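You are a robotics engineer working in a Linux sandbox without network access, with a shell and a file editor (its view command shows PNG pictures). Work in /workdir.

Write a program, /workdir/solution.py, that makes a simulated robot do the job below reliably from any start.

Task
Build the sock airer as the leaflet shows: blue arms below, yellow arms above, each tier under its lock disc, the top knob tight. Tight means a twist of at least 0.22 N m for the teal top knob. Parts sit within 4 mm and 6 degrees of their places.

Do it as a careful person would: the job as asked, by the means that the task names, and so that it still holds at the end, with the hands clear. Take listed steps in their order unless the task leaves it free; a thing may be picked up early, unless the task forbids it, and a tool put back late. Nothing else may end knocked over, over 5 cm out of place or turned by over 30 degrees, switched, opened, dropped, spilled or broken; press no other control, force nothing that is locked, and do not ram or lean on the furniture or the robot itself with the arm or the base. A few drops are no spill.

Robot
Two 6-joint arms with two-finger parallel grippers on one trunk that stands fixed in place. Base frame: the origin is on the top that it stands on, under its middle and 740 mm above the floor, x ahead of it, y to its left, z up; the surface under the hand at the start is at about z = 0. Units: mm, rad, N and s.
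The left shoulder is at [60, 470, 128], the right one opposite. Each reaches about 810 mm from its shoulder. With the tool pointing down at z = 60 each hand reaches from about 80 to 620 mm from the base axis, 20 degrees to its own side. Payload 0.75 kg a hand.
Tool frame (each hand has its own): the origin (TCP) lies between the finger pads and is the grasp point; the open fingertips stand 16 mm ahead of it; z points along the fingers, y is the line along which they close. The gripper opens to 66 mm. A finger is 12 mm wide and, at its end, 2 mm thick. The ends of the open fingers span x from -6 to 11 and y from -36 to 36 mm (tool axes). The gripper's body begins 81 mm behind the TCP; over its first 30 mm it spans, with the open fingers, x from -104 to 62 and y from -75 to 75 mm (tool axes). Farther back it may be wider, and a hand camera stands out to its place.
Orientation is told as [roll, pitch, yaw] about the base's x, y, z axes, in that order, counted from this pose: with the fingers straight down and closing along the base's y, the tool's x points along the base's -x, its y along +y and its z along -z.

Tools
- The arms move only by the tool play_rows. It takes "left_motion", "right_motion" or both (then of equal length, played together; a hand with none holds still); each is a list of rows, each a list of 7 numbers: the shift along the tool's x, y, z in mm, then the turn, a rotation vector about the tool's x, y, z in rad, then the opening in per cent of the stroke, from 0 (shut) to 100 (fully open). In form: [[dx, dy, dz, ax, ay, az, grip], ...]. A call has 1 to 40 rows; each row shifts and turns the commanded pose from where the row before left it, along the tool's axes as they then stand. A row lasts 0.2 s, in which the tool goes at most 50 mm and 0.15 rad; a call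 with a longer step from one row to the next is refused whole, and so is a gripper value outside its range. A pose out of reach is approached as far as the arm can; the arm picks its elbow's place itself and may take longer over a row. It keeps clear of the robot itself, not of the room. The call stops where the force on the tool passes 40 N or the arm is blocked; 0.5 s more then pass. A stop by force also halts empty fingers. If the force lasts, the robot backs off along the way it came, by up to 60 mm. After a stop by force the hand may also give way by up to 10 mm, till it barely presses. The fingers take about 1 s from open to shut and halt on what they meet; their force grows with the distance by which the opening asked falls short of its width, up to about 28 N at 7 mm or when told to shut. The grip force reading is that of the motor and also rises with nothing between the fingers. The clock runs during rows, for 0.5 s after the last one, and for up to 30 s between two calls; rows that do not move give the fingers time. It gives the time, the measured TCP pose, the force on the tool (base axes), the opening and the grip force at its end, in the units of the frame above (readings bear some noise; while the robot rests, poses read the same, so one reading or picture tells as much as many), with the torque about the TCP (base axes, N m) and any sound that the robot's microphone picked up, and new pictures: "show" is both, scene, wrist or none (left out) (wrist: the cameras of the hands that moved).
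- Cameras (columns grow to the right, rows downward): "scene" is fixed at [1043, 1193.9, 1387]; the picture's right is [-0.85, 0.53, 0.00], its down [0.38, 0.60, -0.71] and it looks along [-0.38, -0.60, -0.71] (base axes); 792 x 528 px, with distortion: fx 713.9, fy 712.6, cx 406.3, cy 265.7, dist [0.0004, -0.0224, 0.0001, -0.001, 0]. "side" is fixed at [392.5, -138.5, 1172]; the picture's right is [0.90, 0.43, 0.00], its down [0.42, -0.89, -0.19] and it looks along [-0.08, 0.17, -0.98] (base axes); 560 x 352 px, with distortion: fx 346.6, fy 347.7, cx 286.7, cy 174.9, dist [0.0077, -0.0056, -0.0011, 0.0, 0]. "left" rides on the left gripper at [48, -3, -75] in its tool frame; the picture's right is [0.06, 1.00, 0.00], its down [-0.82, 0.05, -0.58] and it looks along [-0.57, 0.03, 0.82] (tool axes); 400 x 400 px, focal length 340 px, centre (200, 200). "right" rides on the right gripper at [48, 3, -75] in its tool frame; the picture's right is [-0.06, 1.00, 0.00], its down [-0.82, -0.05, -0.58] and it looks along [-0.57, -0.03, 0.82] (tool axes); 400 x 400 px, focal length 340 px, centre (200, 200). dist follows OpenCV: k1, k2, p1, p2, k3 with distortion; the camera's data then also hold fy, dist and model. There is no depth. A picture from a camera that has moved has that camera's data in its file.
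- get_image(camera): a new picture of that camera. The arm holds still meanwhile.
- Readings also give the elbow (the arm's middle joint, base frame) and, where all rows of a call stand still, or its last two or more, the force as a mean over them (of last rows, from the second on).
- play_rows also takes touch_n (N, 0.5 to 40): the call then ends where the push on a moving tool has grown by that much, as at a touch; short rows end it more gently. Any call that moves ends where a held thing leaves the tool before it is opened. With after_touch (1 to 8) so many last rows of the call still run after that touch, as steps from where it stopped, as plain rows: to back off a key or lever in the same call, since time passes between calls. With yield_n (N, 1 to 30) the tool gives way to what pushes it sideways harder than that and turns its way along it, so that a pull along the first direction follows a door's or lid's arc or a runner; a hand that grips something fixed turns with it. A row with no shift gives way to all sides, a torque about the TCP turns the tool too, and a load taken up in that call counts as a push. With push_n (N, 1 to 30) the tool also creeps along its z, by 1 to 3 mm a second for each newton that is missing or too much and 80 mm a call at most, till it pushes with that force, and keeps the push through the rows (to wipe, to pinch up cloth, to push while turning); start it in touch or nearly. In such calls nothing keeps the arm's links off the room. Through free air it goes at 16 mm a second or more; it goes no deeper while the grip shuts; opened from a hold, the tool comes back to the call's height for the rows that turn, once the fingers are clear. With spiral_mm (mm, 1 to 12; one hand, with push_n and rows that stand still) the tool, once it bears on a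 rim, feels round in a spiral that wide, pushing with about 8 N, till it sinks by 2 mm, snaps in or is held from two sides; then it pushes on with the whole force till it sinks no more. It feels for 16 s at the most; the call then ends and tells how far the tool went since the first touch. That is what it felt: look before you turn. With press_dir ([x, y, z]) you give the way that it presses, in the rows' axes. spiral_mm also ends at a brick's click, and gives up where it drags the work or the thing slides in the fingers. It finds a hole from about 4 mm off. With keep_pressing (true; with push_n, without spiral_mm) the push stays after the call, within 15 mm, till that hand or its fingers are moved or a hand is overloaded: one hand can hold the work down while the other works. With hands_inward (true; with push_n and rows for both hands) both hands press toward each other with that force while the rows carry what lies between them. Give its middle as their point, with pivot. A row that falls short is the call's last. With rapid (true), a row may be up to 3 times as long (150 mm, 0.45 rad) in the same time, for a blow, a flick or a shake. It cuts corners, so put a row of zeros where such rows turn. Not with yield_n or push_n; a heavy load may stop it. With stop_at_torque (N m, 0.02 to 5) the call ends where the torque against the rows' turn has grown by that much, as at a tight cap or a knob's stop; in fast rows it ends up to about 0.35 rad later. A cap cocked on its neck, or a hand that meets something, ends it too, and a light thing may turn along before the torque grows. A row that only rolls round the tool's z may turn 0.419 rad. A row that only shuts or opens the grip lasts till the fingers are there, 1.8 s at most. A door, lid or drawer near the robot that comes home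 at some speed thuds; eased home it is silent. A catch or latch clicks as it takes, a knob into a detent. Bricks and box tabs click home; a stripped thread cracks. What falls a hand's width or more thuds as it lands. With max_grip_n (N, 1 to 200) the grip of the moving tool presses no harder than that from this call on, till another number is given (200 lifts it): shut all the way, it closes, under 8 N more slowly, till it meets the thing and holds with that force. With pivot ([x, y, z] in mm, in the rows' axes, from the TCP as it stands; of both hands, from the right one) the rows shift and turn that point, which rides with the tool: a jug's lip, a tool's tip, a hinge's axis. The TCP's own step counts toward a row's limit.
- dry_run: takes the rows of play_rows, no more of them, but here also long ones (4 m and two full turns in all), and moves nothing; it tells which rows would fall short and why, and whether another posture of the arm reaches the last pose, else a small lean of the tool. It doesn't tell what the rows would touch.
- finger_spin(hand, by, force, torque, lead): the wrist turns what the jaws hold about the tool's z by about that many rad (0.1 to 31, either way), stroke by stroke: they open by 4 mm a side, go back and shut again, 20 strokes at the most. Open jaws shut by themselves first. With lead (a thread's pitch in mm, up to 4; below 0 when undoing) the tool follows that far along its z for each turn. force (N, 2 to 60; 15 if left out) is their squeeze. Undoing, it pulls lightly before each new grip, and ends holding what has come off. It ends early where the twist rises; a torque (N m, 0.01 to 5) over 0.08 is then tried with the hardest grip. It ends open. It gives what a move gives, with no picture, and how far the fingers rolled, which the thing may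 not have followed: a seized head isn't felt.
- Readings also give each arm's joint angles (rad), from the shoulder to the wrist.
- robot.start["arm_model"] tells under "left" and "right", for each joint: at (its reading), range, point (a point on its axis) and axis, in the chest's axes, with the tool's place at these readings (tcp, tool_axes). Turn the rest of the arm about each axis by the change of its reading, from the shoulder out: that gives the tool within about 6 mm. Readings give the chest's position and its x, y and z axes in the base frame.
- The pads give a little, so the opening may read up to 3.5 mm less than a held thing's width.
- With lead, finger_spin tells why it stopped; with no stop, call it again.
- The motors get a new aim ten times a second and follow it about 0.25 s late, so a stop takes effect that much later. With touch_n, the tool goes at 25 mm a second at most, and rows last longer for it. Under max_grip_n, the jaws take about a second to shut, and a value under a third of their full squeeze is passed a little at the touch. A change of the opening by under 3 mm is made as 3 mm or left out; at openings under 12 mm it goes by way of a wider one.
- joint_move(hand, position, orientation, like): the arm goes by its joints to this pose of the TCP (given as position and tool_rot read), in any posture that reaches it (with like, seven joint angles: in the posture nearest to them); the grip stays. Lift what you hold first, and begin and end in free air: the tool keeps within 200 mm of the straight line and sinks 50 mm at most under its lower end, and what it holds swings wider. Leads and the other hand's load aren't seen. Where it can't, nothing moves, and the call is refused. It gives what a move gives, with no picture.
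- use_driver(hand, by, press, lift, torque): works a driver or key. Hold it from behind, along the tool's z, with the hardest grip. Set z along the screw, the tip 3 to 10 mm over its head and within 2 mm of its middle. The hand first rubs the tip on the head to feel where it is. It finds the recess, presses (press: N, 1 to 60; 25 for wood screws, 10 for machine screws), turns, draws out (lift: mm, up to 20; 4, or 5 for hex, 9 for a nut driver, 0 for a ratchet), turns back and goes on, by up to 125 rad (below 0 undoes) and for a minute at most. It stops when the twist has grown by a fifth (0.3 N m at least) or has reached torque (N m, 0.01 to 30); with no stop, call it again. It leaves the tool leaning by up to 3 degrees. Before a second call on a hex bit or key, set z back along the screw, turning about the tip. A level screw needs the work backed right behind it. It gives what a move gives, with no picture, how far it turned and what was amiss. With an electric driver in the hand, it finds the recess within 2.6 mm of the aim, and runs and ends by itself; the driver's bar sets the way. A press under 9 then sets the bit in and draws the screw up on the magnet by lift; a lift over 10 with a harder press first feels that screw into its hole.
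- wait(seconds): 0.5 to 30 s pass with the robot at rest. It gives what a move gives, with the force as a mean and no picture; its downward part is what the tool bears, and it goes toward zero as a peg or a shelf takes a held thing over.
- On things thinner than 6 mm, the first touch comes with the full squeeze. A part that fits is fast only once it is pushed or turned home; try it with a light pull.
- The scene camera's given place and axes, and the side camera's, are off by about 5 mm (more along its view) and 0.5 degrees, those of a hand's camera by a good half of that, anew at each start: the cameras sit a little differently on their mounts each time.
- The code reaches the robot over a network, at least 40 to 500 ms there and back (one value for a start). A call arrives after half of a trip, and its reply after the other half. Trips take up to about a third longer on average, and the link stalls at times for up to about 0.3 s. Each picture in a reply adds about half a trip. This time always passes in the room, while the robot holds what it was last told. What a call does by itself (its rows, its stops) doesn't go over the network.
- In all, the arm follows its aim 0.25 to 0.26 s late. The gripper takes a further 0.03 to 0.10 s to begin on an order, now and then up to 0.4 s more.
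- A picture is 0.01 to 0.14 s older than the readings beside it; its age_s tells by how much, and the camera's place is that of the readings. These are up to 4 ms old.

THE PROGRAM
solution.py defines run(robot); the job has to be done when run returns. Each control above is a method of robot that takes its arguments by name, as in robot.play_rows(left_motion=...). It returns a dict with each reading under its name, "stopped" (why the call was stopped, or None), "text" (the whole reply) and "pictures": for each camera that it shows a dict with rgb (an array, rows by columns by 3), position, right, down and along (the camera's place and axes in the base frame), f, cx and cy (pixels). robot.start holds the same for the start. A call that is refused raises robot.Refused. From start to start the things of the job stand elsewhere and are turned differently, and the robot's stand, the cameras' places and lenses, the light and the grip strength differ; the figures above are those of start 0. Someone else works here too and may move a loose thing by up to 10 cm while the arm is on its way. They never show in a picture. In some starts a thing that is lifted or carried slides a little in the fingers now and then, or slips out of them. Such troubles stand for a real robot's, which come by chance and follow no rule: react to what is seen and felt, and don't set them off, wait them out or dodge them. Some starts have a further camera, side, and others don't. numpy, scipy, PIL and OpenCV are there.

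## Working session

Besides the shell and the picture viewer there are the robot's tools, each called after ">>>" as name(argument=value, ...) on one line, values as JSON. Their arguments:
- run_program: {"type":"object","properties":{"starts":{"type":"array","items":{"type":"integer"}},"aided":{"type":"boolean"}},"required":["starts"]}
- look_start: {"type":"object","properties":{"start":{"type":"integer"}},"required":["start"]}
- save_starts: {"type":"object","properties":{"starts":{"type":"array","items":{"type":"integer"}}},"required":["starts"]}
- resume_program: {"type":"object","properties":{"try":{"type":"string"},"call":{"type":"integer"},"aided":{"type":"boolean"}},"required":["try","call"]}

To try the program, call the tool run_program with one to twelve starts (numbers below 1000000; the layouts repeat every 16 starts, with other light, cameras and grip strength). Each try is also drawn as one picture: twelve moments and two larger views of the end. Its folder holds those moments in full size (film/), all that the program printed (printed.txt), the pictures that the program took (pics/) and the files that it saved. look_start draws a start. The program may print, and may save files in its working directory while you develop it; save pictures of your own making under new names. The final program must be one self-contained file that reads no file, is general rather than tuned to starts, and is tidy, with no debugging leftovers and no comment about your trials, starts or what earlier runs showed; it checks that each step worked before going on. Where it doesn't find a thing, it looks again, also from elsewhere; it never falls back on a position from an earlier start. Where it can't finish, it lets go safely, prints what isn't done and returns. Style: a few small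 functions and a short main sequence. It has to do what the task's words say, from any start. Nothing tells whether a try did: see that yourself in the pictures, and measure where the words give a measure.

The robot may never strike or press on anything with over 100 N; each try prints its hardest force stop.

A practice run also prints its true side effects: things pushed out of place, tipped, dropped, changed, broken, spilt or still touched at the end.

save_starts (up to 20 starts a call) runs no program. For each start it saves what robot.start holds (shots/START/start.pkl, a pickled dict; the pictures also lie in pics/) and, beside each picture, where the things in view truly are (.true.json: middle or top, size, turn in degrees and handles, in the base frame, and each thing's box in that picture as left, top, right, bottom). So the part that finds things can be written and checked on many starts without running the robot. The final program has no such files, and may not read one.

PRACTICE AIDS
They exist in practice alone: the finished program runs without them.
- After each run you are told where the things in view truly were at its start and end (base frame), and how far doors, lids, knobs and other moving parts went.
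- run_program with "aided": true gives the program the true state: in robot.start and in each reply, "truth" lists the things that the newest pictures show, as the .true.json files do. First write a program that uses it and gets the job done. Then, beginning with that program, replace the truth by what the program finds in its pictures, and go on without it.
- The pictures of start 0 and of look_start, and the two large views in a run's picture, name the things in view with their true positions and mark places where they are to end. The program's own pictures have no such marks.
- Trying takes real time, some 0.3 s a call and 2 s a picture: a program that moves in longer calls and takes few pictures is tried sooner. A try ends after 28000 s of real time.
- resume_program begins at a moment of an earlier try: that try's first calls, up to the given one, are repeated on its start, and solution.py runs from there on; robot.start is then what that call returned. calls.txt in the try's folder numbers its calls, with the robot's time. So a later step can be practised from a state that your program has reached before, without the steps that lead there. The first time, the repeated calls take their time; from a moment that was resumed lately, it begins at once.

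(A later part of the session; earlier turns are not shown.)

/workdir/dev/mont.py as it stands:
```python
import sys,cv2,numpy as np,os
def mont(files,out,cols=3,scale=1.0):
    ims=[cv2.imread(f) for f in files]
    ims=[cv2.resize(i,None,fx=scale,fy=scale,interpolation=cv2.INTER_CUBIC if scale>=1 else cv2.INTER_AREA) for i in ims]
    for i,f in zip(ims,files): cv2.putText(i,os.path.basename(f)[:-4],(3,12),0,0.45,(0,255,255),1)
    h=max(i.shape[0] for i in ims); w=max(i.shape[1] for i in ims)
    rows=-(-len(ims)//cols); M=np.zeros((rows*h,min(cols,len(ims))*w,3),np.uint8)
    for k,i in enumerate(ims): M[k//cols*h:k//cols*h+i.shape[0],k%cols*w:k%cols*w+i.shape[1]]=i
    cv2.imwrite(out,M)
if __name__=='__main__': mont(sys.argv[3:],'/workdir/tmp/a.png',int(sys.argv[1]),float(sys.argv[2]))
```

```bash
cd /workdir; cut -c1-200 runs/021_start15/notes.txt
```

```text
[699] PLAN knob left 0.5738603353458327 [ 6.08 -6.08 16.89] 29.99999999999999 [-0.61  0.61  0.5 ]
[702] see left knob(0.59,64,1.2mm,0.0d)
[706] see left knob(0.74,64,0.3mm,0.0d)
[710] at grasp left t 1339.8 [131.88 317.63  16.49] err [-0.39 -0.95 -0.45] [-0.4   0.03 -0.13] F [ 1.6 -3.7  2.8] T [ 0.   -0.15 -0.04] w 49.8
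[712] lifted left t 1343.2 [131.1  319.48  62.37]  F [ 0.   1.  -3.1] T [-0.1  -0.04  0.  ] w 32.7
[713] see left knob(0.69,44,0.5mm,0.0d)
[713] HOLD knob [0.45 0.11 0.09] [ 0.01 -0.01  0.02]
[713] peek [-20.  40.   0.] 1.0
[717] see left knob(0.60,44,0.2mm,0.0d)
[717] HOLD knob [ 0.14 -0.03 -0.04] [-0.01  0.01 -0.02]
[717] see left short pole(0.70,28,0.7mm,0.1d) lock disc(0.98,71,0.7mm,0.2d)
[722] 26 [ 0.19  1.13 20.83] [-0.8 -4.5  1.7]
[724] 20 [ 0.84  1.21 17.24] [ 0.4  3.7 -3.7]
[729] 15 [-0.22 -0.02 12.36] [ 0.1  6.6 -4.4]
[730] see left knob(0.67,44,0.0mm,0.0d) lock disc(1.00,40,0.3mm,0.0d)
[730] CHECKPOINT
[731] 12 [0.84 2.46 8.82] [ 0.2 -8.2  4.8]
[732] 9 [-0.03  2.32  6.4 ] [ 0.7 -4.7  1.7]
[733] 6 [0.77 3.45 5.29] [-0.7 -7.3  7. ]
[734] 3 [1.09 3.63 5.1 ] [-0.4 -6.   6.5]
[735] 0 [-1.42  3.35  4.8 ] [-0.1 -1.5  8.7]
[736] see left knob(0.65,44,0.0mm,0.0d) lock disc(0.94,41,2.7mm,0.1d)
[737] stroke 0 None [-0.31  4.99  5.22] yaw -66.9998262855441 F [-0.4 -4.2  6.2] T [0.1  0.   0.07] -0.04564052204930499 32.7
[739] see left !knob(0.20,64,0.0mm,0.0d) lock disc(1.00,47,0.9mm,0.1d)
[740]    back [-3.02  0.25  4.51]
[742] stroke 1 None [-2.17  2.61  4.93] yaw -67.02297170283579 F [ 0.1 -3.5  4.2] T [-0.03  0.04  0.03] -0.04962441434680736 30.6
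[744]    back [-3.31  0.42  3.92]
[746] stroke 2 None [-2.55  2.69  4.25] yaw -67.0073798157091 F [ 0.2 -3.7  5.3] T [0.14 0.07 0.06] -0.06533790700560697 32.7
[748]    back [-3.92  1.1   3.92]
[750] stroke 3 None [-1.42  2.52  4.01] yaw -66.72837652813304 F [ 0.7 -3.3  4.4] T [0.11 0.02 0.05] -0.03657095060496197 30.9
[752]    back [-4.17  1.    2.5 ]
[754] stroke 4 None [-2.37  2.82  3.3 ] yaw -66.73927136857378 F [ 0.3 -4.6  5.1] T [0.1  0.04 0.08] -0.07331921143613747 32.7
[756] see left !knob(0.24,63,0.0mm,0.0d) lock disc(1.00,46,0.4mm,0.1d)
[757]    back [-3.67  1.46  1.29]
[759] stroke 5 None [-1.5   2.62  1.93] yaw -66.93075089265011 F [ 0.4 -3.5  5.4] T [0.12 0.06 0.08] -0.08036633933387509 30.6
[761]    back [-3.71  1.29  0.39]
[763] stroke 6 None [-2.14  3.32  1.24] yaw -66.56243819777629 F [ 1.4 -3.6  4.5] T [0.06 0.02 0.09] -0.07823446428743276 32.7
[765]    back [-3.86  1.22  0.49]
[767] stroke 7 None [-1.79  3.2   1.63] yaw -66.50036238195369 F [ 0.9 -4.   4.8] T [0.05 0.01 0.05] -0.040237435254314634 30.6
[769]    back [-3.82  1.92  0.39]
[771] stroke 8 None [-1.9   2.97  1.36] yaw -66.72233840827491 F [ 1.3 -3.1  5.7] T [0.04 0.03 0.05] -0.05149365506219763 32.7
[773] see left !knob(0.19,64,0.0mm,0.0d) lock disc(1.00,47,0.6mm,0.1d)
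[774]    back [-4.08  2.28  1.1 ]
[776] stroke 9 None [-1.86  3.56  1.98] yaw -66.61767243242309 F [ 1.5 -3.   4.5] T [ 0.02 -0.01  0.07] -0.0525461946444344 30.6
[778]    back [-5.05  1.24  0.59]
[780] stroke 10 None [-2.56  3.04  1.7 ] yaw -66.72165787280085 F [ 0.  -1.   3.9] T [0.   0.01 0.07] -0.06516264519334937 32.7
[782]    back [-4.33  0.78  1.6 ]
[784] stroke 11 None [-2.32  2.61  2.22] yaw -66.53992817732524 F [ 1.5 -3.7  4. ] T [0.06 0.05 0.05] -0.05803120527015382 30.9
[786]    back [-4.17  1.76  1.  ]
[788] stroke 12 None [-1.5   3.6   2.13] yaw -66.50789463071742 F [ 1.4 -3.8  5. ] T [ 0.04 -0.1   0.05] 0.011076082568472772 32.7
[790] see left !knob(0.19,63,0.0mm,0.0d) lock disc(1.00,47,0.5mm,0.1d)
[791]    back [-4.97  2.45  1.4 ]
[793] stroke 13 None [-2.41  3.74  2.19] yaw -66.40191642624538 F [ 0.7 -4.1  4.1] T [ 0.05 -0.02  0.11] -0.07778671674882694 30.9
[795]    back [-4.76  1.86  1.61]
[797] stroke 14 None [-2.41  3.98  2.54] yaw -66.563108456697 F [ 0.  -2.4  5.5] T [ 0.01 -0.07  0.05] -0.007881560976971494 32.7
[799]    back [-4.59  1.74  1.81]
[801] stroke 15 None [-2.93  3.64  2.59] yaw -66.69124915064134 F [ 1.9 -4.5  4.8] T [0.07 0.   0.03] -0.015189201330131815 30.9
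[803]    back [-5.23  2.34  2.32]
[805] stroke 16 None [-2.38  4.11  3.  ] yaw -66.37152367037137 F [ 1.1 -4.2  4. ] T [ 0.08 -0.09  0.08] -0.013405468379942566 32.4
[807] see left !knob(0.20,64,0.0mm,0.0d) lock disc(0.98,47,1.0mm,0.1d)
[808]    back [-5.46  3.66  2.72]
[810] stroke 17 None [-1.55  4.01  3.87] yaw -66.40619393766254 F [ 0.3 -3.3  3.9] T [ 0.2  -0.07  0.1 ] -0.021222918918408724 30.9
[812]    back [-6.15  1.96  4.23]
[814] stroke 18 None [-3.07  4.1   4.69] yaw -66.28871700292953 F [ 0.7 -2.8  4.1] T [0.08 0.   0.09] -0.06521635517593004 31.5
[816]    back [-5.9   3.02  5.95]
[818] stroke 19 None [-2.1   4.46  6.42] yaw -66.41966176247402 F [ 1.3 -1.7  4.5] T [ 0.08 -0.11  0.07] 0.0043636403255385 30.9
[820]    back [-6.5   2.1   6.56]
[822] stroke 20 None [-2.91  4.57  7.84] yaw -66.79007843886521 F [ 1.4 -2.3  4.2] T [ 0.05 -0.06  0.02] 0.01878380210424806 31.5
[824] see left !knob(0.14,63,0.0mm,0.0d) lock disc(0.98,48,0.8mm,0.0d)
[825]    back [-5.87  3.18  8.27]
[827] stroke 21 None [-1.7   4.63  9.01] yaw -66.55817120428682 F [ 1.2 -3.7  3.6] T [ 0.17 -0.15  0.07] 0.037649486808801064 31.2
[829]    back [-6.08  2.91  8.99]
[831] stroke 22 None [-3.17  4.44  9.61] yaw -66.42276167481236 F [ 0.9 -3.3  3.4] T [ 0.15 -0.03  0.05] -0.005658304055263156 31.5
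[833]    back [-6.94  3.31 10.2 ]
[835] stroke 23 None [-2.36  5.57 10.87] yaw -66.73725188999211 F [ 0.2 -1.7  2.7] T [ 0.05 -0.11  0.07] -7.611310258984948e-05 31.2
[837]    back [-7.3   1.94 11.41]
[841] see left lock disc(0.95,26,2.4mm,0.1d)
```

```bash
cd /workdir/runs/021_start15; cat printed.txt | tail -5 | cut -c1-300; python3 ../../dev/mont.py 3 0.55 v0717_left.jpg v0730_left.jpg v0736_left.jpg v0739_left.jpg v0756_left.jpg v0773_left.jpg v0790_left.jpg v0824_left.jpg v0841_left.jpg
```

```text
(no output)
```

View /workdir/tmp/a.png

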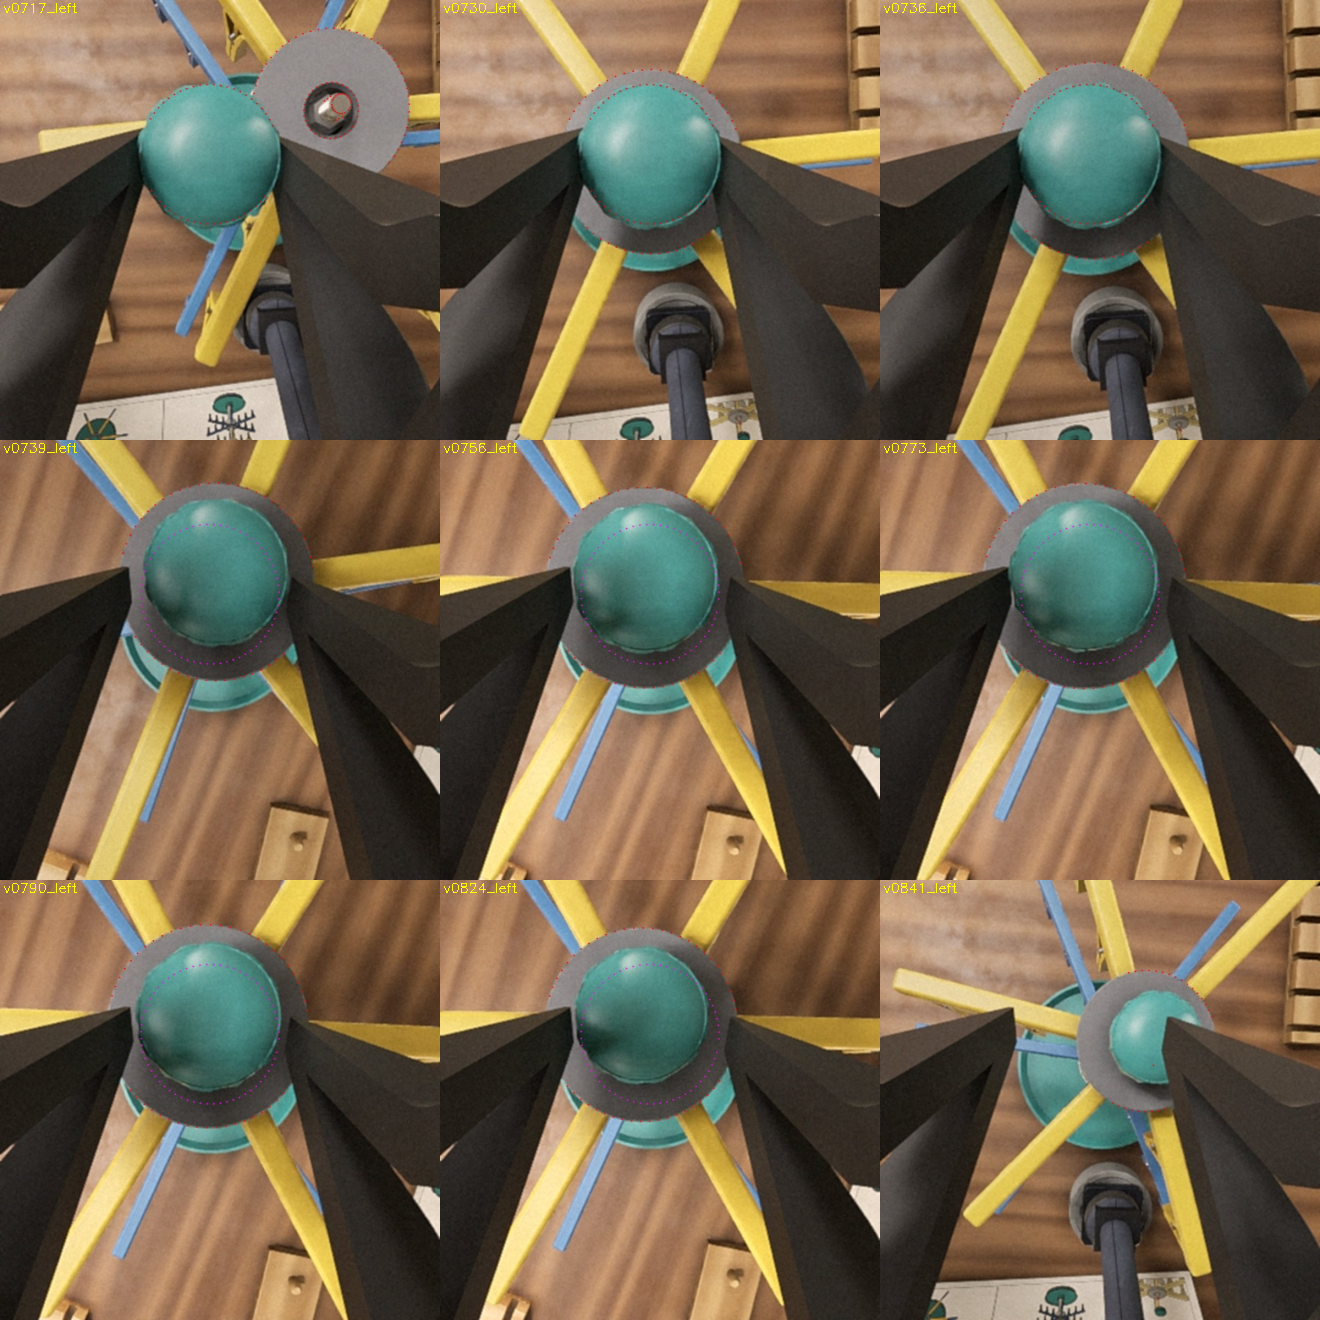

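```bash
cd /workdir && ls && wc -l src/* && cat src/p1_math.py src/p2_shapes.py
```

```text
__pycache__
dev
pics
runs
shots
solution.py
src
start0
tmp
   94 src/p1_math.py
  125 src/p2_shapes.py
  255 src/p3_world.py
  190 src/p4_hand.py
  125 src/p5_plan.py
  178 src/p6_find.py
  232 src/p7_skills.py
  116 src/p8_main.py
 1315 total
"""Builds the sock airer: foot, dish, long pole, hub, blue arms, disc, short pole, hub, yellow arms, disc, knob.

Units are mm and rad. A pose is a 4 x 4 matrix in the base frame.
"""
import itertools

import cv2
import numpy as np
from scipy.sparse.csgraph import dijkstra
from scipy.spatial.transform import Rotation

DEG = np.pi / 180
SIXTH = np.pi / 3
X, Y, Z = np.eye(3)
norm, inv = np.linalg.norm, np.linalg.inv


class Trouble(Exception):
    """A step did not work."""


# ---------------------------------------------------------------- geometry

def skew(v):
    return np.array([[0, -v[2], v[1]], [v[2], 0, -v[0]], [-v[1], v[0], 0]])


def unit(v):
    return v / (norm(v, axis=-1, keepdims=True) + 1e-12)


def wrap(angle, period=2 * np.pi):
    return (angle + period / 2) % period - period / 2


def pose(place=(0, 0, 0), turn=(0, 0, 0)):
    """The pose at a place, turned by a rotation vector or matrix."""
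    T, turn = np.eye(4), np.asarray(turn, float)
    T[:3, :3] = turn if turn.ndim == 2 else cv2.Rodrigues(turn)[0]
    T[:3, 3] = place
    return T


def turn_of(T):
    return Rotation.from_matrix(T[:3, :3]).as_rotvec()


def yaw_of(T):
    return np.arctan2(T[1, 0] - T[0, 1], T[0, 0] + T[1, 1])


def moved(T, shift=(0, 0, 0), turn=(0, 0, 0)):
    """T, turned about its own origin and shifted, both in base axes."""
    return pose(T[:3, 3] + shift, pose(turn=turn)[:3, :3] @ T[:3, :3])


def between(A, B, share):
    return moved(A, share * (B[:3, 3] - A[:3, 3]), share * turn_of(B @ inv(A)))


def gap(A, B):
    """Distance and angle between two poses."""
    return norm(A[:3, 3] - B[:3, 3]), norm(turn_of(B @ inv(A)))


def apply(T, points):
    """Points moved by a pose, or by each of many."""
    return np.asarray(points) @ T[..., :3, :3].swapaxes(-1, -2) + (T[:3, 3] if T.ndim == 2 else T[..., None, :3, 3])


def lever(offset):
    """Carries a small shift and turn over to a point at this offset."""
    return np.block([[np.eye(3), -skew(offset)], [np.zeros((3, 3)), np.eye(3)]])


def both(T):
    """Turns a small shift and turn from the axes of T into base axes."""
    return np.kron(np.eye(2), T[:3, :3])


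def axes_pose(place, x, y, z):
    return pose(place, Rotation.from_matrix(np.array([x, y, z], float).T).as_matrix())


def spin(axis, angles):
    """Rotation matrices about the y (1) or z (2) axis for an array of angles."""
    R = np.zeros(np.shape(angles) + (3, 3))
    i, j = (axis + 1) % 3, (axis + 2) % 3
    R[..., axis, axis] = 1
    R[..., i, i] = R[..., j, j] = np.cos(angles)
    R[..., j, i] = np.sin(angles)
    R[..., i, j] = -np.sin(angles)
    return R


# ---------------------------------------------------------------- shapes of the parts

def line(a, b, step=2.5):
    """Points along an edge, each with the edge's direction."""
    a, b = np.array(a, float), np.array(b, float)
    count = max(2, int(norm(b - a) / step))
    share = np.arange(1, count + 1)[:, None] / (count + 1)
    return np.c_[a + share * (b - a), np.tile(unit(b - a), (count, 1))]


def loop(corners, step=2.5):
    return np.vstack([line(corners[i - 1], corners[i], step) for i in range(len(corners))])


def ring(radius, z, count=48):
    a = np.arange(count) * 2 * np.pi / count
    return np.c_[radius * np.cos(a), radius * np.sin(a), np.full(count, z), -np.sin(a), np.cos(a), 0 * a]


def hexagon(flats, z):
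    a = (np.arange(6) + 0.5) * SIXTH
    return np.c_[np.cos(a) * flats / 3 ** 0.5, np.sin(a) * flats / 3 ** 0.5, np.full(6, z)]


def hex_bar(flats, z0, z1):
    return np.vstack([line(a, b, 5) for a, b in zip(hexagon(flats, z0), hexagon(flats, z1))])


class Solid:
    """An upright block, or a prism of some radius round an upright line. If drawn, its outline counts as an edge."""

    def __init__(self, low, high, radius=0.0, sides=4, drawn=False):
        self.middle, self.half = np.add(high, low) / 2, np.subtract(high, low) / 2
        self.radius, self.sides, self.drawn = radius, sides, drawn
        around = ring(1, 0, sides)[:, :3]
        normals = np.vstack([around, Z, -Z])
        inset = np.r_[np.full(sides, radius * (np.cos(np.pi / sides) if sides > 6 else 1)), 0, 0]
        self.faces = np.c_[normals, normals @ self.middle + abs(normals) @ self.half + inset]
        corners = ring(radius, 0, int(8 + radius / 2))[:, :3] if radius else self.half * [[1, 1, 0], [-1, 1, 0], [-1, -1, 0], [1, -1, 0]]
        rim = corners if radius else np.vstack([corners, loop(corners, 14)[:, :3]])
        self.skin = np.vstack([self.middle + rim + z * Z for z in np.linspace(-1, 1, 2 + int(self.half[2] / 12)) * self.half[2]])

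    def distance(self, points):
        x, y, z = np.moveaxis(abs(points - self.middle) - self.half, -1, 0)
        side = np.hypot(x.clip(0), y.clip(0)) + np.maximum(x, y).clip(None, 0) - self.radius
        return np.hypot(side.clip(0), z.clip(0)) + np.maximum(side, z).clip(None, 0)

    def hides(self, points, eye):
        room = self.faces[:, 3] - 0.15 - points @ self.faces[:, :3].T
        rate = (eye - points) @ self.faces[:, :3].T + 1e-9
        return np.where(rate < 0, room / rate, 0).max(-1).clip(0) < np.where(rate > 0, room / rate, 1).min(-1).clip(None, 1)

    def outline(self, eye):
        eye = eye - self.middle
        if self.radius:
            turns = np.arctan2(eye[1], eye[0]) + np.arccos(min(1, self.radius / norm(eye[:2]))) * np.array([1, -1])
            feet = self.middle + spin(2, turns) @ X * self.radius
            return [line(foot - self.half, foot + self.half, 4) for foot in feet]
        edges = []
        for (i, j), (a, b) in itertools.product(((0, 1), (0, 2), (1, 2)), itertools.product((1, -1), repeat=2)):
            if (a * eye[i] > self.half[i]) != (b * eye[j] > self.half[j]):
                corner, along = np.zeros(3), self.half * np.eye(3)[3 - i - j]
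                corner[[i, j]] = a * self.half[i], b * self.half[j]
                edges.append(line(self.middle + corner - along, self.middle + corner + along, 1 + norm(along) / 25))
        return edges


def drum(radius, z0, z1, drawn=False, sides=32, at=(0, 0)):
    return Solid((*at, z0), (*at, z1), radius, sides, drawn)


class Shape:
    """A part's sharp edges and solids, its colour, the turn after which it looks the same, its width and height at the grip, its bore."""

    def __init__(self, edges, solids, colour=None, period=0.0, width=0.0, grip=0.0, bore=0.0):
        self.edges, self.solids, self.colour, self.period = edges, solids, colour, period
        self.width, self.grip, self.bore = width, grip, bore
        self.skin = np.vstack([solid.skin for solid in solids])
        self.top, self.size = self.skin[:, 2].max(), norm(self.skin[:, :2], axis=1).max()

    def outline(self, eye):
        """Its edges as seen from the eye."""
        return np.vstack(self.edges + [edge for solid in self.solids if solid.drawn for edge in solid.outline(eye)])

    def distance(self, points):
        return np.min([solid.distance(points) for solid in self.solids], 0)

    def hides(self, points, eye):
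        """Which points it hides from the eye."""
        rise = (eye - points)[..., 2:]
        passes = [norm((points + (eye - points) * ((z - points[..., 2:]) / rise).clip(0))[..., :2], axis=-1) for z in (0, self.top)]
        return np.any([solid.hides(points, eye) for solid in self.solids], 0) & (np.max(passes, 0) >= self.bore)


def arm_shape(length, colour):
    """An arm, from the middle of its tab's root: the bar, the tab, and the row of pegs."""
    solids = [Solid((-5.5, -4.5, 0), (length - 5.5, 4.5, 10), drawn=True), Solid((-5.5, -3.7, -19.3), (5.5, 3.7, 1), drawn=True),
              Solid((26, -3.5, -44), (length - 12, 3.5, -4))]
    return Shape([line((x, -4, 10), (x, 4, 10), 1) for x in (-5.3, length - 5.7)], solids, colour, 2 * np.pi, 9, 4.5)


def pole_shape(body, hexed, tip):
    solids = [drum(13, 0, body), drum(6.6, body, hexed - 2, sides=6), drum(4, hexed - 2, hexed + tip - 0.5, tip > 0)]
    end = ring(3.2, hexed + tip, 24) if tip else loop(hexagon(10.8, hexed), 1.0)
    return Shape([ring(13, body, 48), hex_bar(13.3, body, hexed - 3), end], solids, None, SIXTH, 13.3, hexed - 18)


SLOT = np.array([[12.9, -4.05, 24], [24.8, -4.05, 24], [24.8, 4.05, 24], [12.9, 4.05, 24]])
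FOOT = Shape([ring(90, 18, 160), ring(14.2, 34, 48), hex_bar(13.3, 34, 56), loop(hexagon(10.8, 62), 0.9)],
             [drum(90, 0, 18), drum(15, 22, 33), drum(6.5, 30, 60, sides=6)], 'pale', SIXTH, 13.3, 45)
DISH = Shape([ring(100, 14, 140), ring(16.5, 30, 48)], [drum(100, 0, 13.5), drum(16.4, 0, 30)], 'teal', 0, 41, 16, 15.5)
LONG_POLE, SHORT_POLE = pole_shape(115, 189, 0), pole_shape(87, 131, 12)
HUB = Shape([ring(28.7, 24), loop(hexagon(14.2, 24)), np.vstack([loop(SLOT @ spin(2, k * SIXTH).T) for k in range(6)])],
            [drum(28.7, 0, 24, True)], 'pale', SIXTH, 57.4, 12)
DISC = Shape([ring(28.6, 10, 64), ring(9.9, 10, 32)], [drum(29, 0, 9.5, True)], 'pale', 0, 58, 0)
KNOB = Shape([ring(16, 18, 64)], [drum(16, 0, 18, True)], 'teal', 0, 32, 8)
BLUE_ARM, YELLOW_ARM = arm_shape(144, 'blue'), arm_shape(98, 'yellow')
FINGERTIP = Shape([line((-2, 0, 16.5), (8.2, 0, 16.5), 0.7), line((-2, 0, 16.5), (-16.1, 4.1, -20), 2), line((8.2, 1.5, 16.5), (11.2, 8.6, 1.5), 1)],
                  [drum(1, 0, 1)])
HOLDER = Shape([loop(np.array([[65, 35, 16], [-65, 35, 16], [-65, -35, 16], [65, -35, 16]]))], [Solid((-65, -35, 0), (65, 35, 16))], 'wood', np.pi)
UNSEEN = Shape([], [Solid((-150, -650, 0), (600, 650, 205))])
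ROOM = Shape([], [Solid((-900, -900, -50), (900, 900, 0)), drum(48, 0, 130), drum(22, 0, 900), Solid((-400, -330, 0), (-125, 330, 110)),
                  Solid((-400, -330, 0), (-175, 330, 220)), Solid((-400, -330, 0), (-220, 330, 330))]
             + [drum(radius, 0, top, at=(60, y)) for y in (470, -470) for radius, top in ((115, 25), (75, 170))])
```

```bash
cd /workdir && cat src/p3_world.py src/p4_hand.py
```

```text
# ---------------------------------------------------------------- what is known of the world

class Belief:
    """One Gaussian over the errors of the arms and cameras and the poses of all things."""

    def __init__(self):
        self.mean, self.cov, self.things, self.fixtures = np.zeros(0), np.zeros((0, 0)), [], []

    def add(self, spread):
        start = len(self.mean)
        self.mean, self.cov = np.pad(self.mean, (0, len(spread))), np.pad(self.cov, (0, len(spread)))
        index = np.arange(start, len(self.mean))
        self.forget(index, spread)
        return index

    def forget(self, index, spread):
        self.mean[index] = self.cov[index] = self.cov[:, index] = 0
        self.cov[index, index] = np.square(spread)

    def blur(self, index, spread, keep=1.0):
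        self.mean[index] *= keep
        self.cov[index] *= keep
        self.cov[:, index] *= keep
        self.cov[index, index] += np.square(spread)

    def near(self, a, b, reach):
        """The things that, seen from above, come within reach of the line from a to b."""
        way = (b - a)[:2]
        places = np.array([thing.place()[:2] for thing in self.things]).reshape(-1, 2) - a[:2]
        far = norm(places - np.outer(np.clip(places @ way / (way @ way + 1e-9), 0, 1), way), axis=1)
        return [thing for thing, off in zip(self.things, far) if off < reach + thing.shape.size + 30]


class Fixture:
    """Something that only stands in the way."""

    def __init__(self, shape, T=np.eye(4)):
        self.shape, self.pose = shape, T.copy


def clear_of(mask, pixels):
    """Which pixels lie in the picture and outside the mask."""
    ok = ((pixels > 2) & (pixels < np.array(mask.shape[::-1]) - 3)).all(-1)
    ok[ok] = ~mask[pixels[ok][:, 1].astype(int), pixels[ok][:, 0].astype(int)]
    return ok


def spread(mm, degrees):
    return np.r_[np.broadcast_to(mm, 3), np.broadcast_to(degrees, 3) * DEG]


class Thing:
    """A rigid thing that stands in the room or rides on a parent (a hand or another thing)."""

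    def __init__(self, belief, name, shape, local, doubt, parent=None):
        self.belief, self.name, self.shape, self.parent, self.base = belief, name, shape, parent, local
        self.index, self.vote, self.score, self.hold = belief.add(doubt), 0.0, (0, 0), np.eye(4)

    def local(self):
        error = self.belief.mean[self.index]
        return self.base @ pose(error[:3], error[3:])

    def pose(self):
        return self.parent.pose() @ self.local() if self.parent else self.local()

    def place(self):
        return self.pose()[:3, 3]

    def slope(self):
        """How the belief's entries shift and turn this thing."""
        T, J = self.pose(), np.zeros((6, len(self.belief.mean)))
        if self.parent:
            J = lever(T[:3, 3] - self.parent.pose()[:3, 3]) @ self.parent.slope()
        J[:, self.index] += both(T)
        return J

    def put(self, local, doubt, parent=None, about=np.eye(4)):
        self.base, self.parent = local, parent
        self.belief.forget(self.index, 0)
        self.loosen(doubt, about)

    def loosen(self, doubt, about=np.eye(4)):
        """Adds doubt, given in the axes of a pose in the thing's own frame."""
        shifts = lever(-about[:3, 3]) @ both(about) * doubt
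        self.belief.cov[np.ix_(self.index, self.index)] += shifts @ shifts.T


class Camera(Thing):
    """A hand's camera."""

    def __init__(self, hand, picture):
        mount = inv(hand.aim) @ axes_pose(picture['position'], picture['right'], picture['down'], picture['along'])
        super().__init__(hand.belief, hand.side, None, mount, spread([2, 2, 3.2], 0.35), hand)
        self.focal, self.centre, self.size = picture['f'], np.array([picture['cx'], picture['cy']]) - 0.5, picture['rgb'].shape[:2]
        self.tints = []

    def project(self, points, eye):
        local = (points - eye[..., None, :3, 3]) @ eye[..., :3, :3]
        return local[..., :2] / np.maximum(local[..., 2:], 1) * self.focal + self.centre

    def cover(self, bodies):
        """The mask of convex bodies that are given by points in the tool's frame."""
        mask = np.zeros(self.size, np.uint8)
        for points in bodies:
            cv2.fillConvexPoly(mask, cv2.convexHull(self.project(points, self.local()).clip(-9e3, 9e3).astype(np.int32)), 1)
        return cv2.dilate(mask, np.ones((11, 11))) > 0


class View:
    """A hand camera's picture, and the fitting of the things' edges to it."""

    def __init__(self, picture, camera, mask):
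        self.camera, self.belief, self.rgb, self.mask = camera, camera.belief, picture['rgb'], mask
        self.image = cv2.GaussianBlur(self.rgb.astype(np.float32), (0, 0), 0.7)
        self.project = camera.project

    def sample(self, pixels, image=None):
        pixels = pixels.astype(np.float32)
        return cv2.remap(self.image if image is None else image, pixels[..., 0], pixels[..., 1], cv2.INTER_LINEAR,
                         borderMode=cv2.BORDER_REPLICATE)

    def outline(self, thing, T=None):
        """The thing's visible edge points: in its own frame, as pixels, and their normals in the picture."""
        eye, T = self.camera.pose(), thing.pose() if T is None else T
        edges = thing.shape.outline(apply(inv(T), eye[:3, 3]))
        edges = edges[clear_of(self.mask, self.project(apply(T, edges[:, :3]), eye))]
        for other in self.belief.near(T[:3, 3], eye[:3, 3], thing.shape.size):
            back = inv(T if other is thing else other.pose())
            edges = edges[~other.shape.hides(apply(back @ T, edges[:, :3]), apply(back, eye[:3, 3]))]
        edges = edges[np.unique(self.project(apply(T, edges[:, :3]), eye) // 2.5 @ [1, 1000], return_index=True)[1]]
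        points = apply(T, edges[:, :3])
        pixels = self.project(points, eye)
        along = unit(self.project(points + 0.1 * edges[:, 3:] @ T[:3, :3].T, eye) - pixels)
        return edges[:, :3], pixels, np.c_[along[:, 1], -along[:, 0]]

    def edges(self, pixels, normals, reach):
        """How far along its normal each point lies from an edge in the picture, and how clear that edge is."""
        steps = np.arange(-reach - 1, reach + 1.01, 0.5)
        across = pixels[:, None] + steps[:, None] * normals[:, None]
        profile = sum(self.sample(across + side * normals[:, None, ::-1] * [-1, 1]) for side in (-1, 0, 1)) / 3
        profile = 2.5 * profile - 1.5 * profile.mean(-1, keepdims=True)
        slope, steps = norm(profile[:, 2:] - profile[:, :-2], axis=2), steps[2:-2]
        before, middle, after = slope[:, :-2], slope[:, 1:-1], slope[:, 2:]
        score = ((middle >= before) & (middle > after)) * np.sqrt(middle) * np.exp(-0.5 * (steps / reach) ** 2)
        best = np.arange(len(pixels)), score.argmax(1)
        bend = np.minimum(before[best] - 2 * middle[best] + after[best], -1e-6)
        offset = steps[best[1]] + 0.25 * np.clip((before[best] - after[best]) / bend, -1, 1)
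        return offset, np.clip((middle[best] - 3) / 8, 0, 1) * (score[best] > 0)

    def match(self, thing):
        """The share of the thing's visible edge points that lie on edges of the picture, and their number."""
        local, pixels, normals = self.outline(thing)
        if len(pixels) < 8:
            return 0.0, len(pixels)
        offset, clear = self.edges(pixels, normals, 3)
        offset = offset * np.sign(((pixels - pixels.mean(0)) * normals).sum(1))
        offset = offset - np.clip(np.median(offset), -0.7, 0.7)
        scale = self.camera.focal / norm(apply(thing.pose(), local) - self.camera.place(), axis=1)
        return np.mean((abs(offset) < 0.6 + 0.3 * scale) * clear), len(pixels)

    def evidence(self, thing, local, targets, normals, clear, width):
        """Normal equations that pull a thing's edge points onto their targets."""
        eye, T = self.camera.pose(), thing.pose()
        points = apply(T, local)
        pixels = self.project(points, eye)
        miss = ((targets - pixels) * normals).sum(1)
        rate = np.stack([((self.project(points + 0.01 * axis, eye) - pixels) * normals).sum(1) * 100 for axis in (X, Y, Z)], 1)
        swell = np.sign(((pixels - pixels.mean(0)) * normals).sum(1)) * (0.2 + 0.2 * norm(rate, axis=1))
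        rate = np.c_[rate, np.cross(points - points.mean(0), rate), swell]
        weight = clear / (1 + (miss / width) ** 2) ** 2 / 0.7 ** 2
        firm, pull = rate.T @ (rate * weight[:, None]), rate.T @ (weight * miss)
        sight = points.mean(0) - eye[:3, 3]
        along, far = np.outer(unit(sight), unit(sight)), (norm(sight) / 150) ** 2
        floor = np.diag(np.r_[spread(0.15, 0.2), 1] ** 2)
        floor[:3, :3] += along * (0.7 * far) ** 2
        floor[3:6, 3:6] += (np.eye(3) - along) * (0.9 * DEG * far) ** 2
        soften = inv(np.eye(7) + firm @ floor)[:6]
        J = lever(points.mean(0) - T[:3, 3]) @ thing.slope() - lever(points.mean(0) - eye[:3, 3]) @ self.camera.slope()
        return J.T @ soften @ firm[:, :6] @ J, J.T @ soften @ pull

    def fit(self, things, prior, reaches, first=()):
        """Moves the belief's mean to where the things fit the picture; returns the information gained."""
        belief, firm = self.belief, np.zeros_like(self.belief.cov)
        for reach in reaches:
            pairs, first = list(first), ()
            for thing in things if not pairs else ():
                local, pixels, normals = self.outline(thing)
                if len(local) >= 8:
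                    offset, clear = self.edges(pixels, normals, reach)
                    pairs.append((thing, local, pixels + offset[:, None] * normals, normals, clear, 0.35 * reach))
            for _ in range(2 if pairs else 0):
                firm, pull = (sum(part) for part in zip(*[self.evidence(*pair) for pair in pairs]))
                pull = pull + firm @ (belief.mean - prior)
                belief.mean = prior + belief.cov @ np.linalg.solve(np.eye(len(prior)) + firm @ belief.cov, pull)
        return firm

    def doubt(self, thing):
        """How unsure the thing's place in the picture is (pixels), and its turn about its own axis (rad)."""
        eye, T = self.camera.pose(), thing.pose()
        J = thing.slope() - lever(T[:3, 3] - eye[:3, 3]) @ self.camera.slope()
        cov = J @ self.belief.cov @ J.T
        middle = T[:3, :3] @ thing.shape.outline(apply(inv(T), eye[:3, 3]))[:, :3].mean(0)
        across = eye[:3, :2].T @ lever(middle)[:3]
        far = norm(T[:3, 3] + middle - eye[:3, 3])
        return np.sqrt(np.linalg.eigvalsh(across @ cov @ across.T)[-1]) * self.camera.focal / far, np.sqrt(T[:3, 2] @ cov[3:, 3:] @ T[:3, 2])

    def guesses(self, thing, within, count=3):
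        """The best places for the thing within its doubt, each as edge points with their targets."""
        pixels_off, turn_off = self.doubt(thing)
        span, turn_span = min(3 * pixels_off, within), min(2.5 * turn_off, SIXTH / 2) * (thing.shape.period > 0)
        step = max(1.5, span / 20)
        blurred = cv2.GaussianBlur(self.image, (0, 0), 0.6 * step)
        slopes = [cv2.Sobel(blurred, -1, *d) * (step / 12) * ~self.mask[..., None] for d in ((1, 0), (0, 1))]
        grid = np.arange(-(span // step), span // step + 1) * step
        shifts, found = np.stack(np.meshgrid(grid, grid), -1).reshape(-1, 2), []
        for angle in np.arange(-(turn_span // (5 * DEG)), turn_span // (5 * DEG) + 1) * 5 * DEG:
            local, pixels, normals = (a[::1 + len(a) // 200] for a in self.outline(thing, thing.pose() @ pose(turn=angle * Z)))
            if len(local) < 8:
                continue
            gx, gy = (self.sample(pixels + shifts[:, None], slope) for slope in slopes)
            on, off = gx * normals[:, :1] + gy * normals[:, 1:], gx * normals[:, 1:] - gy * normals[:, :1]
            score = (norm(on, axis=2).clip(0, 8) - norm(off, axis=2).clip(0, 8)).mean(1)
            score *= np.exp(-0.02 * (norm(shifts, axis=1) / pixels_off) ** 2)
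            found += [(score[i], np.r_[shifts[i] / step, angle / (4 * DEG)], local, pixels + shifts[i], normals) for i in np.argsort(-score)[:12]]
        kept = []
        for guess in sorted(found, key=lambda g: -g[0]):
            if len(kept) < count and all(norm(guess[1] - other[1]) > 2.5 for other in kept):
                kept.append(guess)
        return [(thing, local, targets, normals, np.ones(len(local)), 1e3) for _, _, local, targets, normals in kept]

    def see(self, things, least=0.45, within=60):
        """Updates the belief with each of the things that the picture shows; returns those."""
        belief, seen = self.belief, []
        for thing in things:
            thing.score = 0, 0
            if len(self.outline(thing)[0]) < 20:
                continue
            prior, tries = belief.mean.copy(), []
            for guess in [()] + [[g] for g in self.guesses(thing, within)]:
                belief.mean = prior.copy()
                firm = self.fit([thing], prior, (3, 4, 3, 2, 2), guess)
                change = belief.mean - prior
                surprise = change @ np.linalg.solve(belief.cov + 1e-12 * np.eye(len(prior)), change)
                share, count = self.match(thing)
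                tries.append((share - 0.003 * surprise, count, belief.mean, firm))
            score, count, mean, firm = max(tries, key=lambda t: t[0] * min(1, t[1] / 30))
            belief.mean = prior
            thing.score = score, count
            if score >= least and count >= 20:
                cov = np.linalg.solve(np.eye(len(prior)) + belief.cov @ firm, belief.cov)
                belief.mean, belief.cov = mean, (cov + cov.T) / 2
                seen.append(thing)
        return seen


# ---------------------------------------------------------------- the arms

DOWN = np.diag([-1.0, 1.0, -1.0])
FINGER = np.array([[x, y, z] for xs, ys, z in (((-2, 8.2), (0, 1.5), 16.5), ((-20, 17.5), (5, 24), -30), ((-30, 23), (8, 37), -58))
                   for x in xs for y in ys], float)
JOINT_WEIGHT = np.array([450, 450, 330, 150, 200, 100])
SLACK = spread(0.9, 0.2)
ARM_DOUBT = np.r_[np.array([1.5, 0.6, 0.6, 3, 2.2, 3.5]) * DEG, spread(4, 0.4), 1.5, 1.5, 1.5, 0.3 * DEG, SLACK]


class Linkage:
    """The arm's joints: waist, shoulder, elbow, forearm roll, wrist pitch, wrist roll."""

    def __init__(self, start, side):
        model = start['arm_model'][side]
        point = np.array(model['point'])
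        self.shoulder = point[1] + start['chest position']
        self.upper, self.fore, self.tool = norm(point[3] - point[1]), norm(point[5] - point[3]), norm(model['tcp'] - point[5])
        outward = np.cross(model['axis'][1], Z)
        self.crook = np.arctan2((point[3] - point[1]) @ outward, (point[3] - point[1]) @ Z) - model['at'][1]
        self.low, self.high = np.array(model['range'])[[0, 1, 3, 4, 5, 6]].T

    def chain(self, q):
        """Elbow, wrist, the tool's pose and the six joint axes, for one or many postures."""
        q = np.asarray(q, float)
        waist = spin(2, q[..., 0])
        fore = waist @ spin(1, q[..., 1] + q[..., 2])
        rolled = fore @ spin(2, q[..., 3])
        R = rolled @ spin(1, q[..., 4]) @ spin(2, q[..., 5])
        elbow = self.shoulder + self.upper * (waist @ spin(1, q[..., 1] + self.crook))[..., 2]
        wrist = elbow + self.fore * fore[..., 2]
        T = np.zeros(q.shape[:-1] + (4, 4))
        T[..., :3, :3], T[..., :3, 3], T[..., 3, 3] = R, wrist + self.tool * R[..., 2], 1
        return elbow, wrist, T, np.stack([waist[..., 2], waist[..., 1], waist[..., 1], fore[..., 2], rolled[..., 1], R[..., 2]], -1)

    def forward(self, q):
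        return self.chain(q)[2]

    def jacobian(self, q):
        elbow, wrist, T, axes = self.chain(q)
        return np.vstack([np.cross(axes.T, T[:3, 3] - [self.shoulder, self.shoulder, elbow, wrist, wrist, wrist]).T, axes])

    def inverse(self, T):
        """The elbow-up posture for one or many poses; the arm is stretched out where it falls short."""
        to = T[..., :3, 3] - self.tool * T[..., :3, 2] - self.shoulder
        far = norm(to, axis=-1)
        bend = np.arccos(np.clip((far ** 2 - self.upper ** 2 - self.fore ** 2) / (2 * self.upper * self.fore), -1, 1))
        lean = np.arctan2(norm(to[..., :2], axis=-1), to[..., 2]) - np.arctan2(self.fore * np.sin(bend), self.upper + self.fore * np.cos(bend))
        waist = np.arctan2(to[..., 1], to[..., 0])
        W = spin(1, -lean - bend) @ spin(2, -waist) @ T[..., :3, :3]
        return np.stack([waist, lean - self.crook, bend + self.crook, np.arctan2(W[..., 1, 2], W[..., 0, 2]),
                         np.arccos(W[..., 2, 2].clip(-1, 1)), np.arctan2(W[..., 2, 1], -W[..., 2, 0])], -1)

    def margin(self, q):
        """How far (rad) postures stay from the joints' ends and from a straight elbow or wrist."""
        low = np.maximum(self.low, [-9, -9, self.crook + 0.2, -9, 0.15, -9])
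        return np.minimum(q - low, self.high - q).min(-1)


class Hand:
    """One arm with its gripper and camera. Poses are true ones: the arm's own errors are learnt and allowed for."""

    def __init__(self, robot, belief, side):
        self.robot, self.belief, self.side = robot, belief, side
        self.links, self.index = Linkage(robot.start, side), belief.add(ARM_DOUBT)
        self.motors, self.held, self.other, self.parked, self.stick = None, None, None, False, np.zeros((2, 6))
        self.read(robot.start)
        self.aim, self.opening = self.links.forward(self.motors), self.width
        self.camera = Camera(self, robot.start['pictures'][side])

    def read(self, reply):
        T = pose(reply[self.side + '_position'], Rotation.from_euler('xyz', reply[self.side + '_tool_rot']).as_matrix() @ DOWN)
        motors = self.links.inverse(T)
        if self.motors is not None:
            keep = np.exp(-norm((motors - self.motors) * [3, 3, 3, 1.5, 1.5, 0.7]))
            self.stick *= keep ** 0.3
            self.belief.blur(self.index[-6:], SLACK * np.sqrt(1 - keep ** 2), keep)
        self.motors, self.width, self.reply = motors, reply[self.side + '_grip_width'], reply
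        self.force, self.torque = np.array(reply[self.side + '_force']), np.array(reply[self.side + '_ft_torque'])

    def flex(self, q):
        """How the errors of the mount and the links, and the slack, shift and turn the tool."""
        elbow, wrist, T, axes = self.links.chain(q)
        out = T[:3, 3] - self.links.shoulder
        lengths = np.pad(np.c_[unit(elbow - self.links.shoulder), unit(wrist - elbow), axes[:, 1]], ((0, 3), (0, 0)))
        sag = lever(out)[:, 3:] @ axes[:, 1] * (norm((wrist - self.links.shoulder)[:2]) - 400) / 200
        return np.c_[lever(out), lengths, sag, np.eye(6)]

    def pose(self):
        errors = self.belief.mean[self.index]
        if getattr(self, 'known', (None,))[0] != (errors.tobytes(), self.motors.tobytes()):
            q = self.motors + errors[:6]
            flex = self.flex(q) @ errors[6:]
            self.known = (errors.tobytes(), self.motors.tobytes()), moved(self.links.forward(q), flex[:3], flex[3:])
        return self.known[1].copy()

    def slope(self):
        q, J = self.motors + self.belief.mean[self.index[:6]], np.zeros((6, len(self.belief.mean)))
        J[:, self.index] = np.c_[self.links.jacobian(q), self.flex(q)]
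        return J

    def motors_for(self, T):
        errors = self.belief.mean[self.index]
        flex = self.flex(self.links.inverse(T)) @ errors[6:]
        return self.links.inverse(moved(T, -flex[:3], -flex[3:])) - errors[:6]

    def lag(self, q):
        """How far each joint stays off its aim when it has last moved up (row 0) or down (row 1)."""
        out = norm((self.links.chain(q)[1] - self.links.shoulder)[:2])
        return np.array([[-2.5, 4, 2, -4, -4, -4], [3.5, 6 + 0.052 * out, 18, 2, 4, 4]]) / 1000 + self.stick

    def rows(self, aims):
        """Rows that take the commanded pose through these aims."""
        rows = []
        for aim in aims:
            start = self.aim
            far, angle = gap(start, aim)
            count = int(max(far / 48, angle / 0.145)) + 1
            for k in range(count):
                last, self.aim = self.aim, between(start, aim, (k + 1) / count)
                step = inv(last) @ self.aim
                rows.append([float(v) for v in (*step[:3, 3], *turn_of(step), np.clip(self.opening / 0.66, 0, 100))])
        return rows

    def play(self, aims, **options):
        """Plays the aims; returns why the robot stopped, if it did."""
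        rows = self.rows(aims)
        for k in range(0, len(rows), 40):
            self.read(self.robot.play_rows(**{self.side + '_motion': rows[k:k + 40]}, **options))
            if self.reply['stopped'] or 'out of reach' in self.reply['text']:
                self.aim = self.links.forward(self.motors)
                return self.reply['stopped'] or 'out of reach'
        return None

    def follow(self, path, learn=0.0, **options):
        """Takes the tool through these poses, aiming each joint beyond its friction; one that need not move is left alone."""
        postures = np.array([self.motors] + [self.motors_for(T) for T in path])
        idle = abs(postures - self.motors).max(0) * JOINT_WEIGHT < 0.35
        aims, way, rest = [], np.sign(postures[-1] - postures[0]), self.links.inverse(self.aim)
        for last, q in zip(postures, postures[1:]):
            way = np.where(abs(q - last) > 3e-4, np.sign(q - last), way)
            aims.append(np.where(idle, rest, q - np.where(way > 0, *self.lag(q))))
        stopped = self.play(self.links.forward(aims), **options)
        if not stopped:
            self.stick += learn * np.clip(self.motors - q, -0.008, 0.008) * np.array([way > 0, way < 0]) * ~idle
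        return stopped

    def glide(self, T, step=25, learn=0.0, **options):
        """Goes straight to a pose, slowing down on the way."""
        start = self.pose()
        far, angle = gap(start, T)
        count = int(1.5 * max(far / step, angle / 0.1)) + 3
        return self.follow([between(start, T, share) for share in np.sin(np.linspace(0, np.pi / 2, count + 1)[1:])], learn, **options)

    def miss(self, T, point=(0, 0, 0)):
        """How far a point of the tool's frame is from where it would be with the tool at T."""
        return apply(self.pose(), point) - apply(T, point)

    def reach(self, T, within=1.0, step=25, point=(0, 0, 0), height=0.3):
        """Goes straight to a pose in free air and corrects until the point is there; its height counts for less."""
        for _ in range(5):
            if self.glide(T, step, 0.4) not in (None, 'out of reach'):
                raise Trouble('the %s hand met something' % self.side)
            if norm(self.miss(T, point) * [1, 1, height]) < within and gap(self.pose(), T)[1] < DEG:
                return

    def jump(self, T):
        """A move by the joints in free air, after which the commanded pose is known again."""
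        aim = self.links.forward(self.motors_for(T))
        angles = Rotation.from_matrix(aim[:3, :3] @ DOWN).as_euler('xyz')
        self.read(self.robot.joint_move(hand=self.side, position=aim[:3, 3].tolist(), orientation=angles.tolist()))
        self.aim = aim

    def grip(self, opening, **options):
        self.opening = opening
        self.play([self.aim] * 2, **options)

    def fingers(self):
        """Each finger's corners in the tool's frame."""
        return [(FINGER + self.width / 2 * Y) * [1, side, 1] for side in (1, -1)]

    def look(self):
        """A picture; the fingertips in it tell how the camera sits, till that is known."""
        view = View(self.robot.get_image(camera=self.side)['pictures'][self.side], self.camera, np.zeros(self.camera.size, bool))
        if self.belief.cov[self.camera.index, self.camera.index].max() > 0.7 and not self.held:
            view.see([Thing(self.belief, 'finger', FINGERTIP, np.diag([1, side, 1, 1]) @ pose(self.width / 2 * Y), spread(0.15, 0.1), self)
                      for side in (1, -1)], 0.75)
        view.mask = self.camera.cover(self.fingers())
        return view
```

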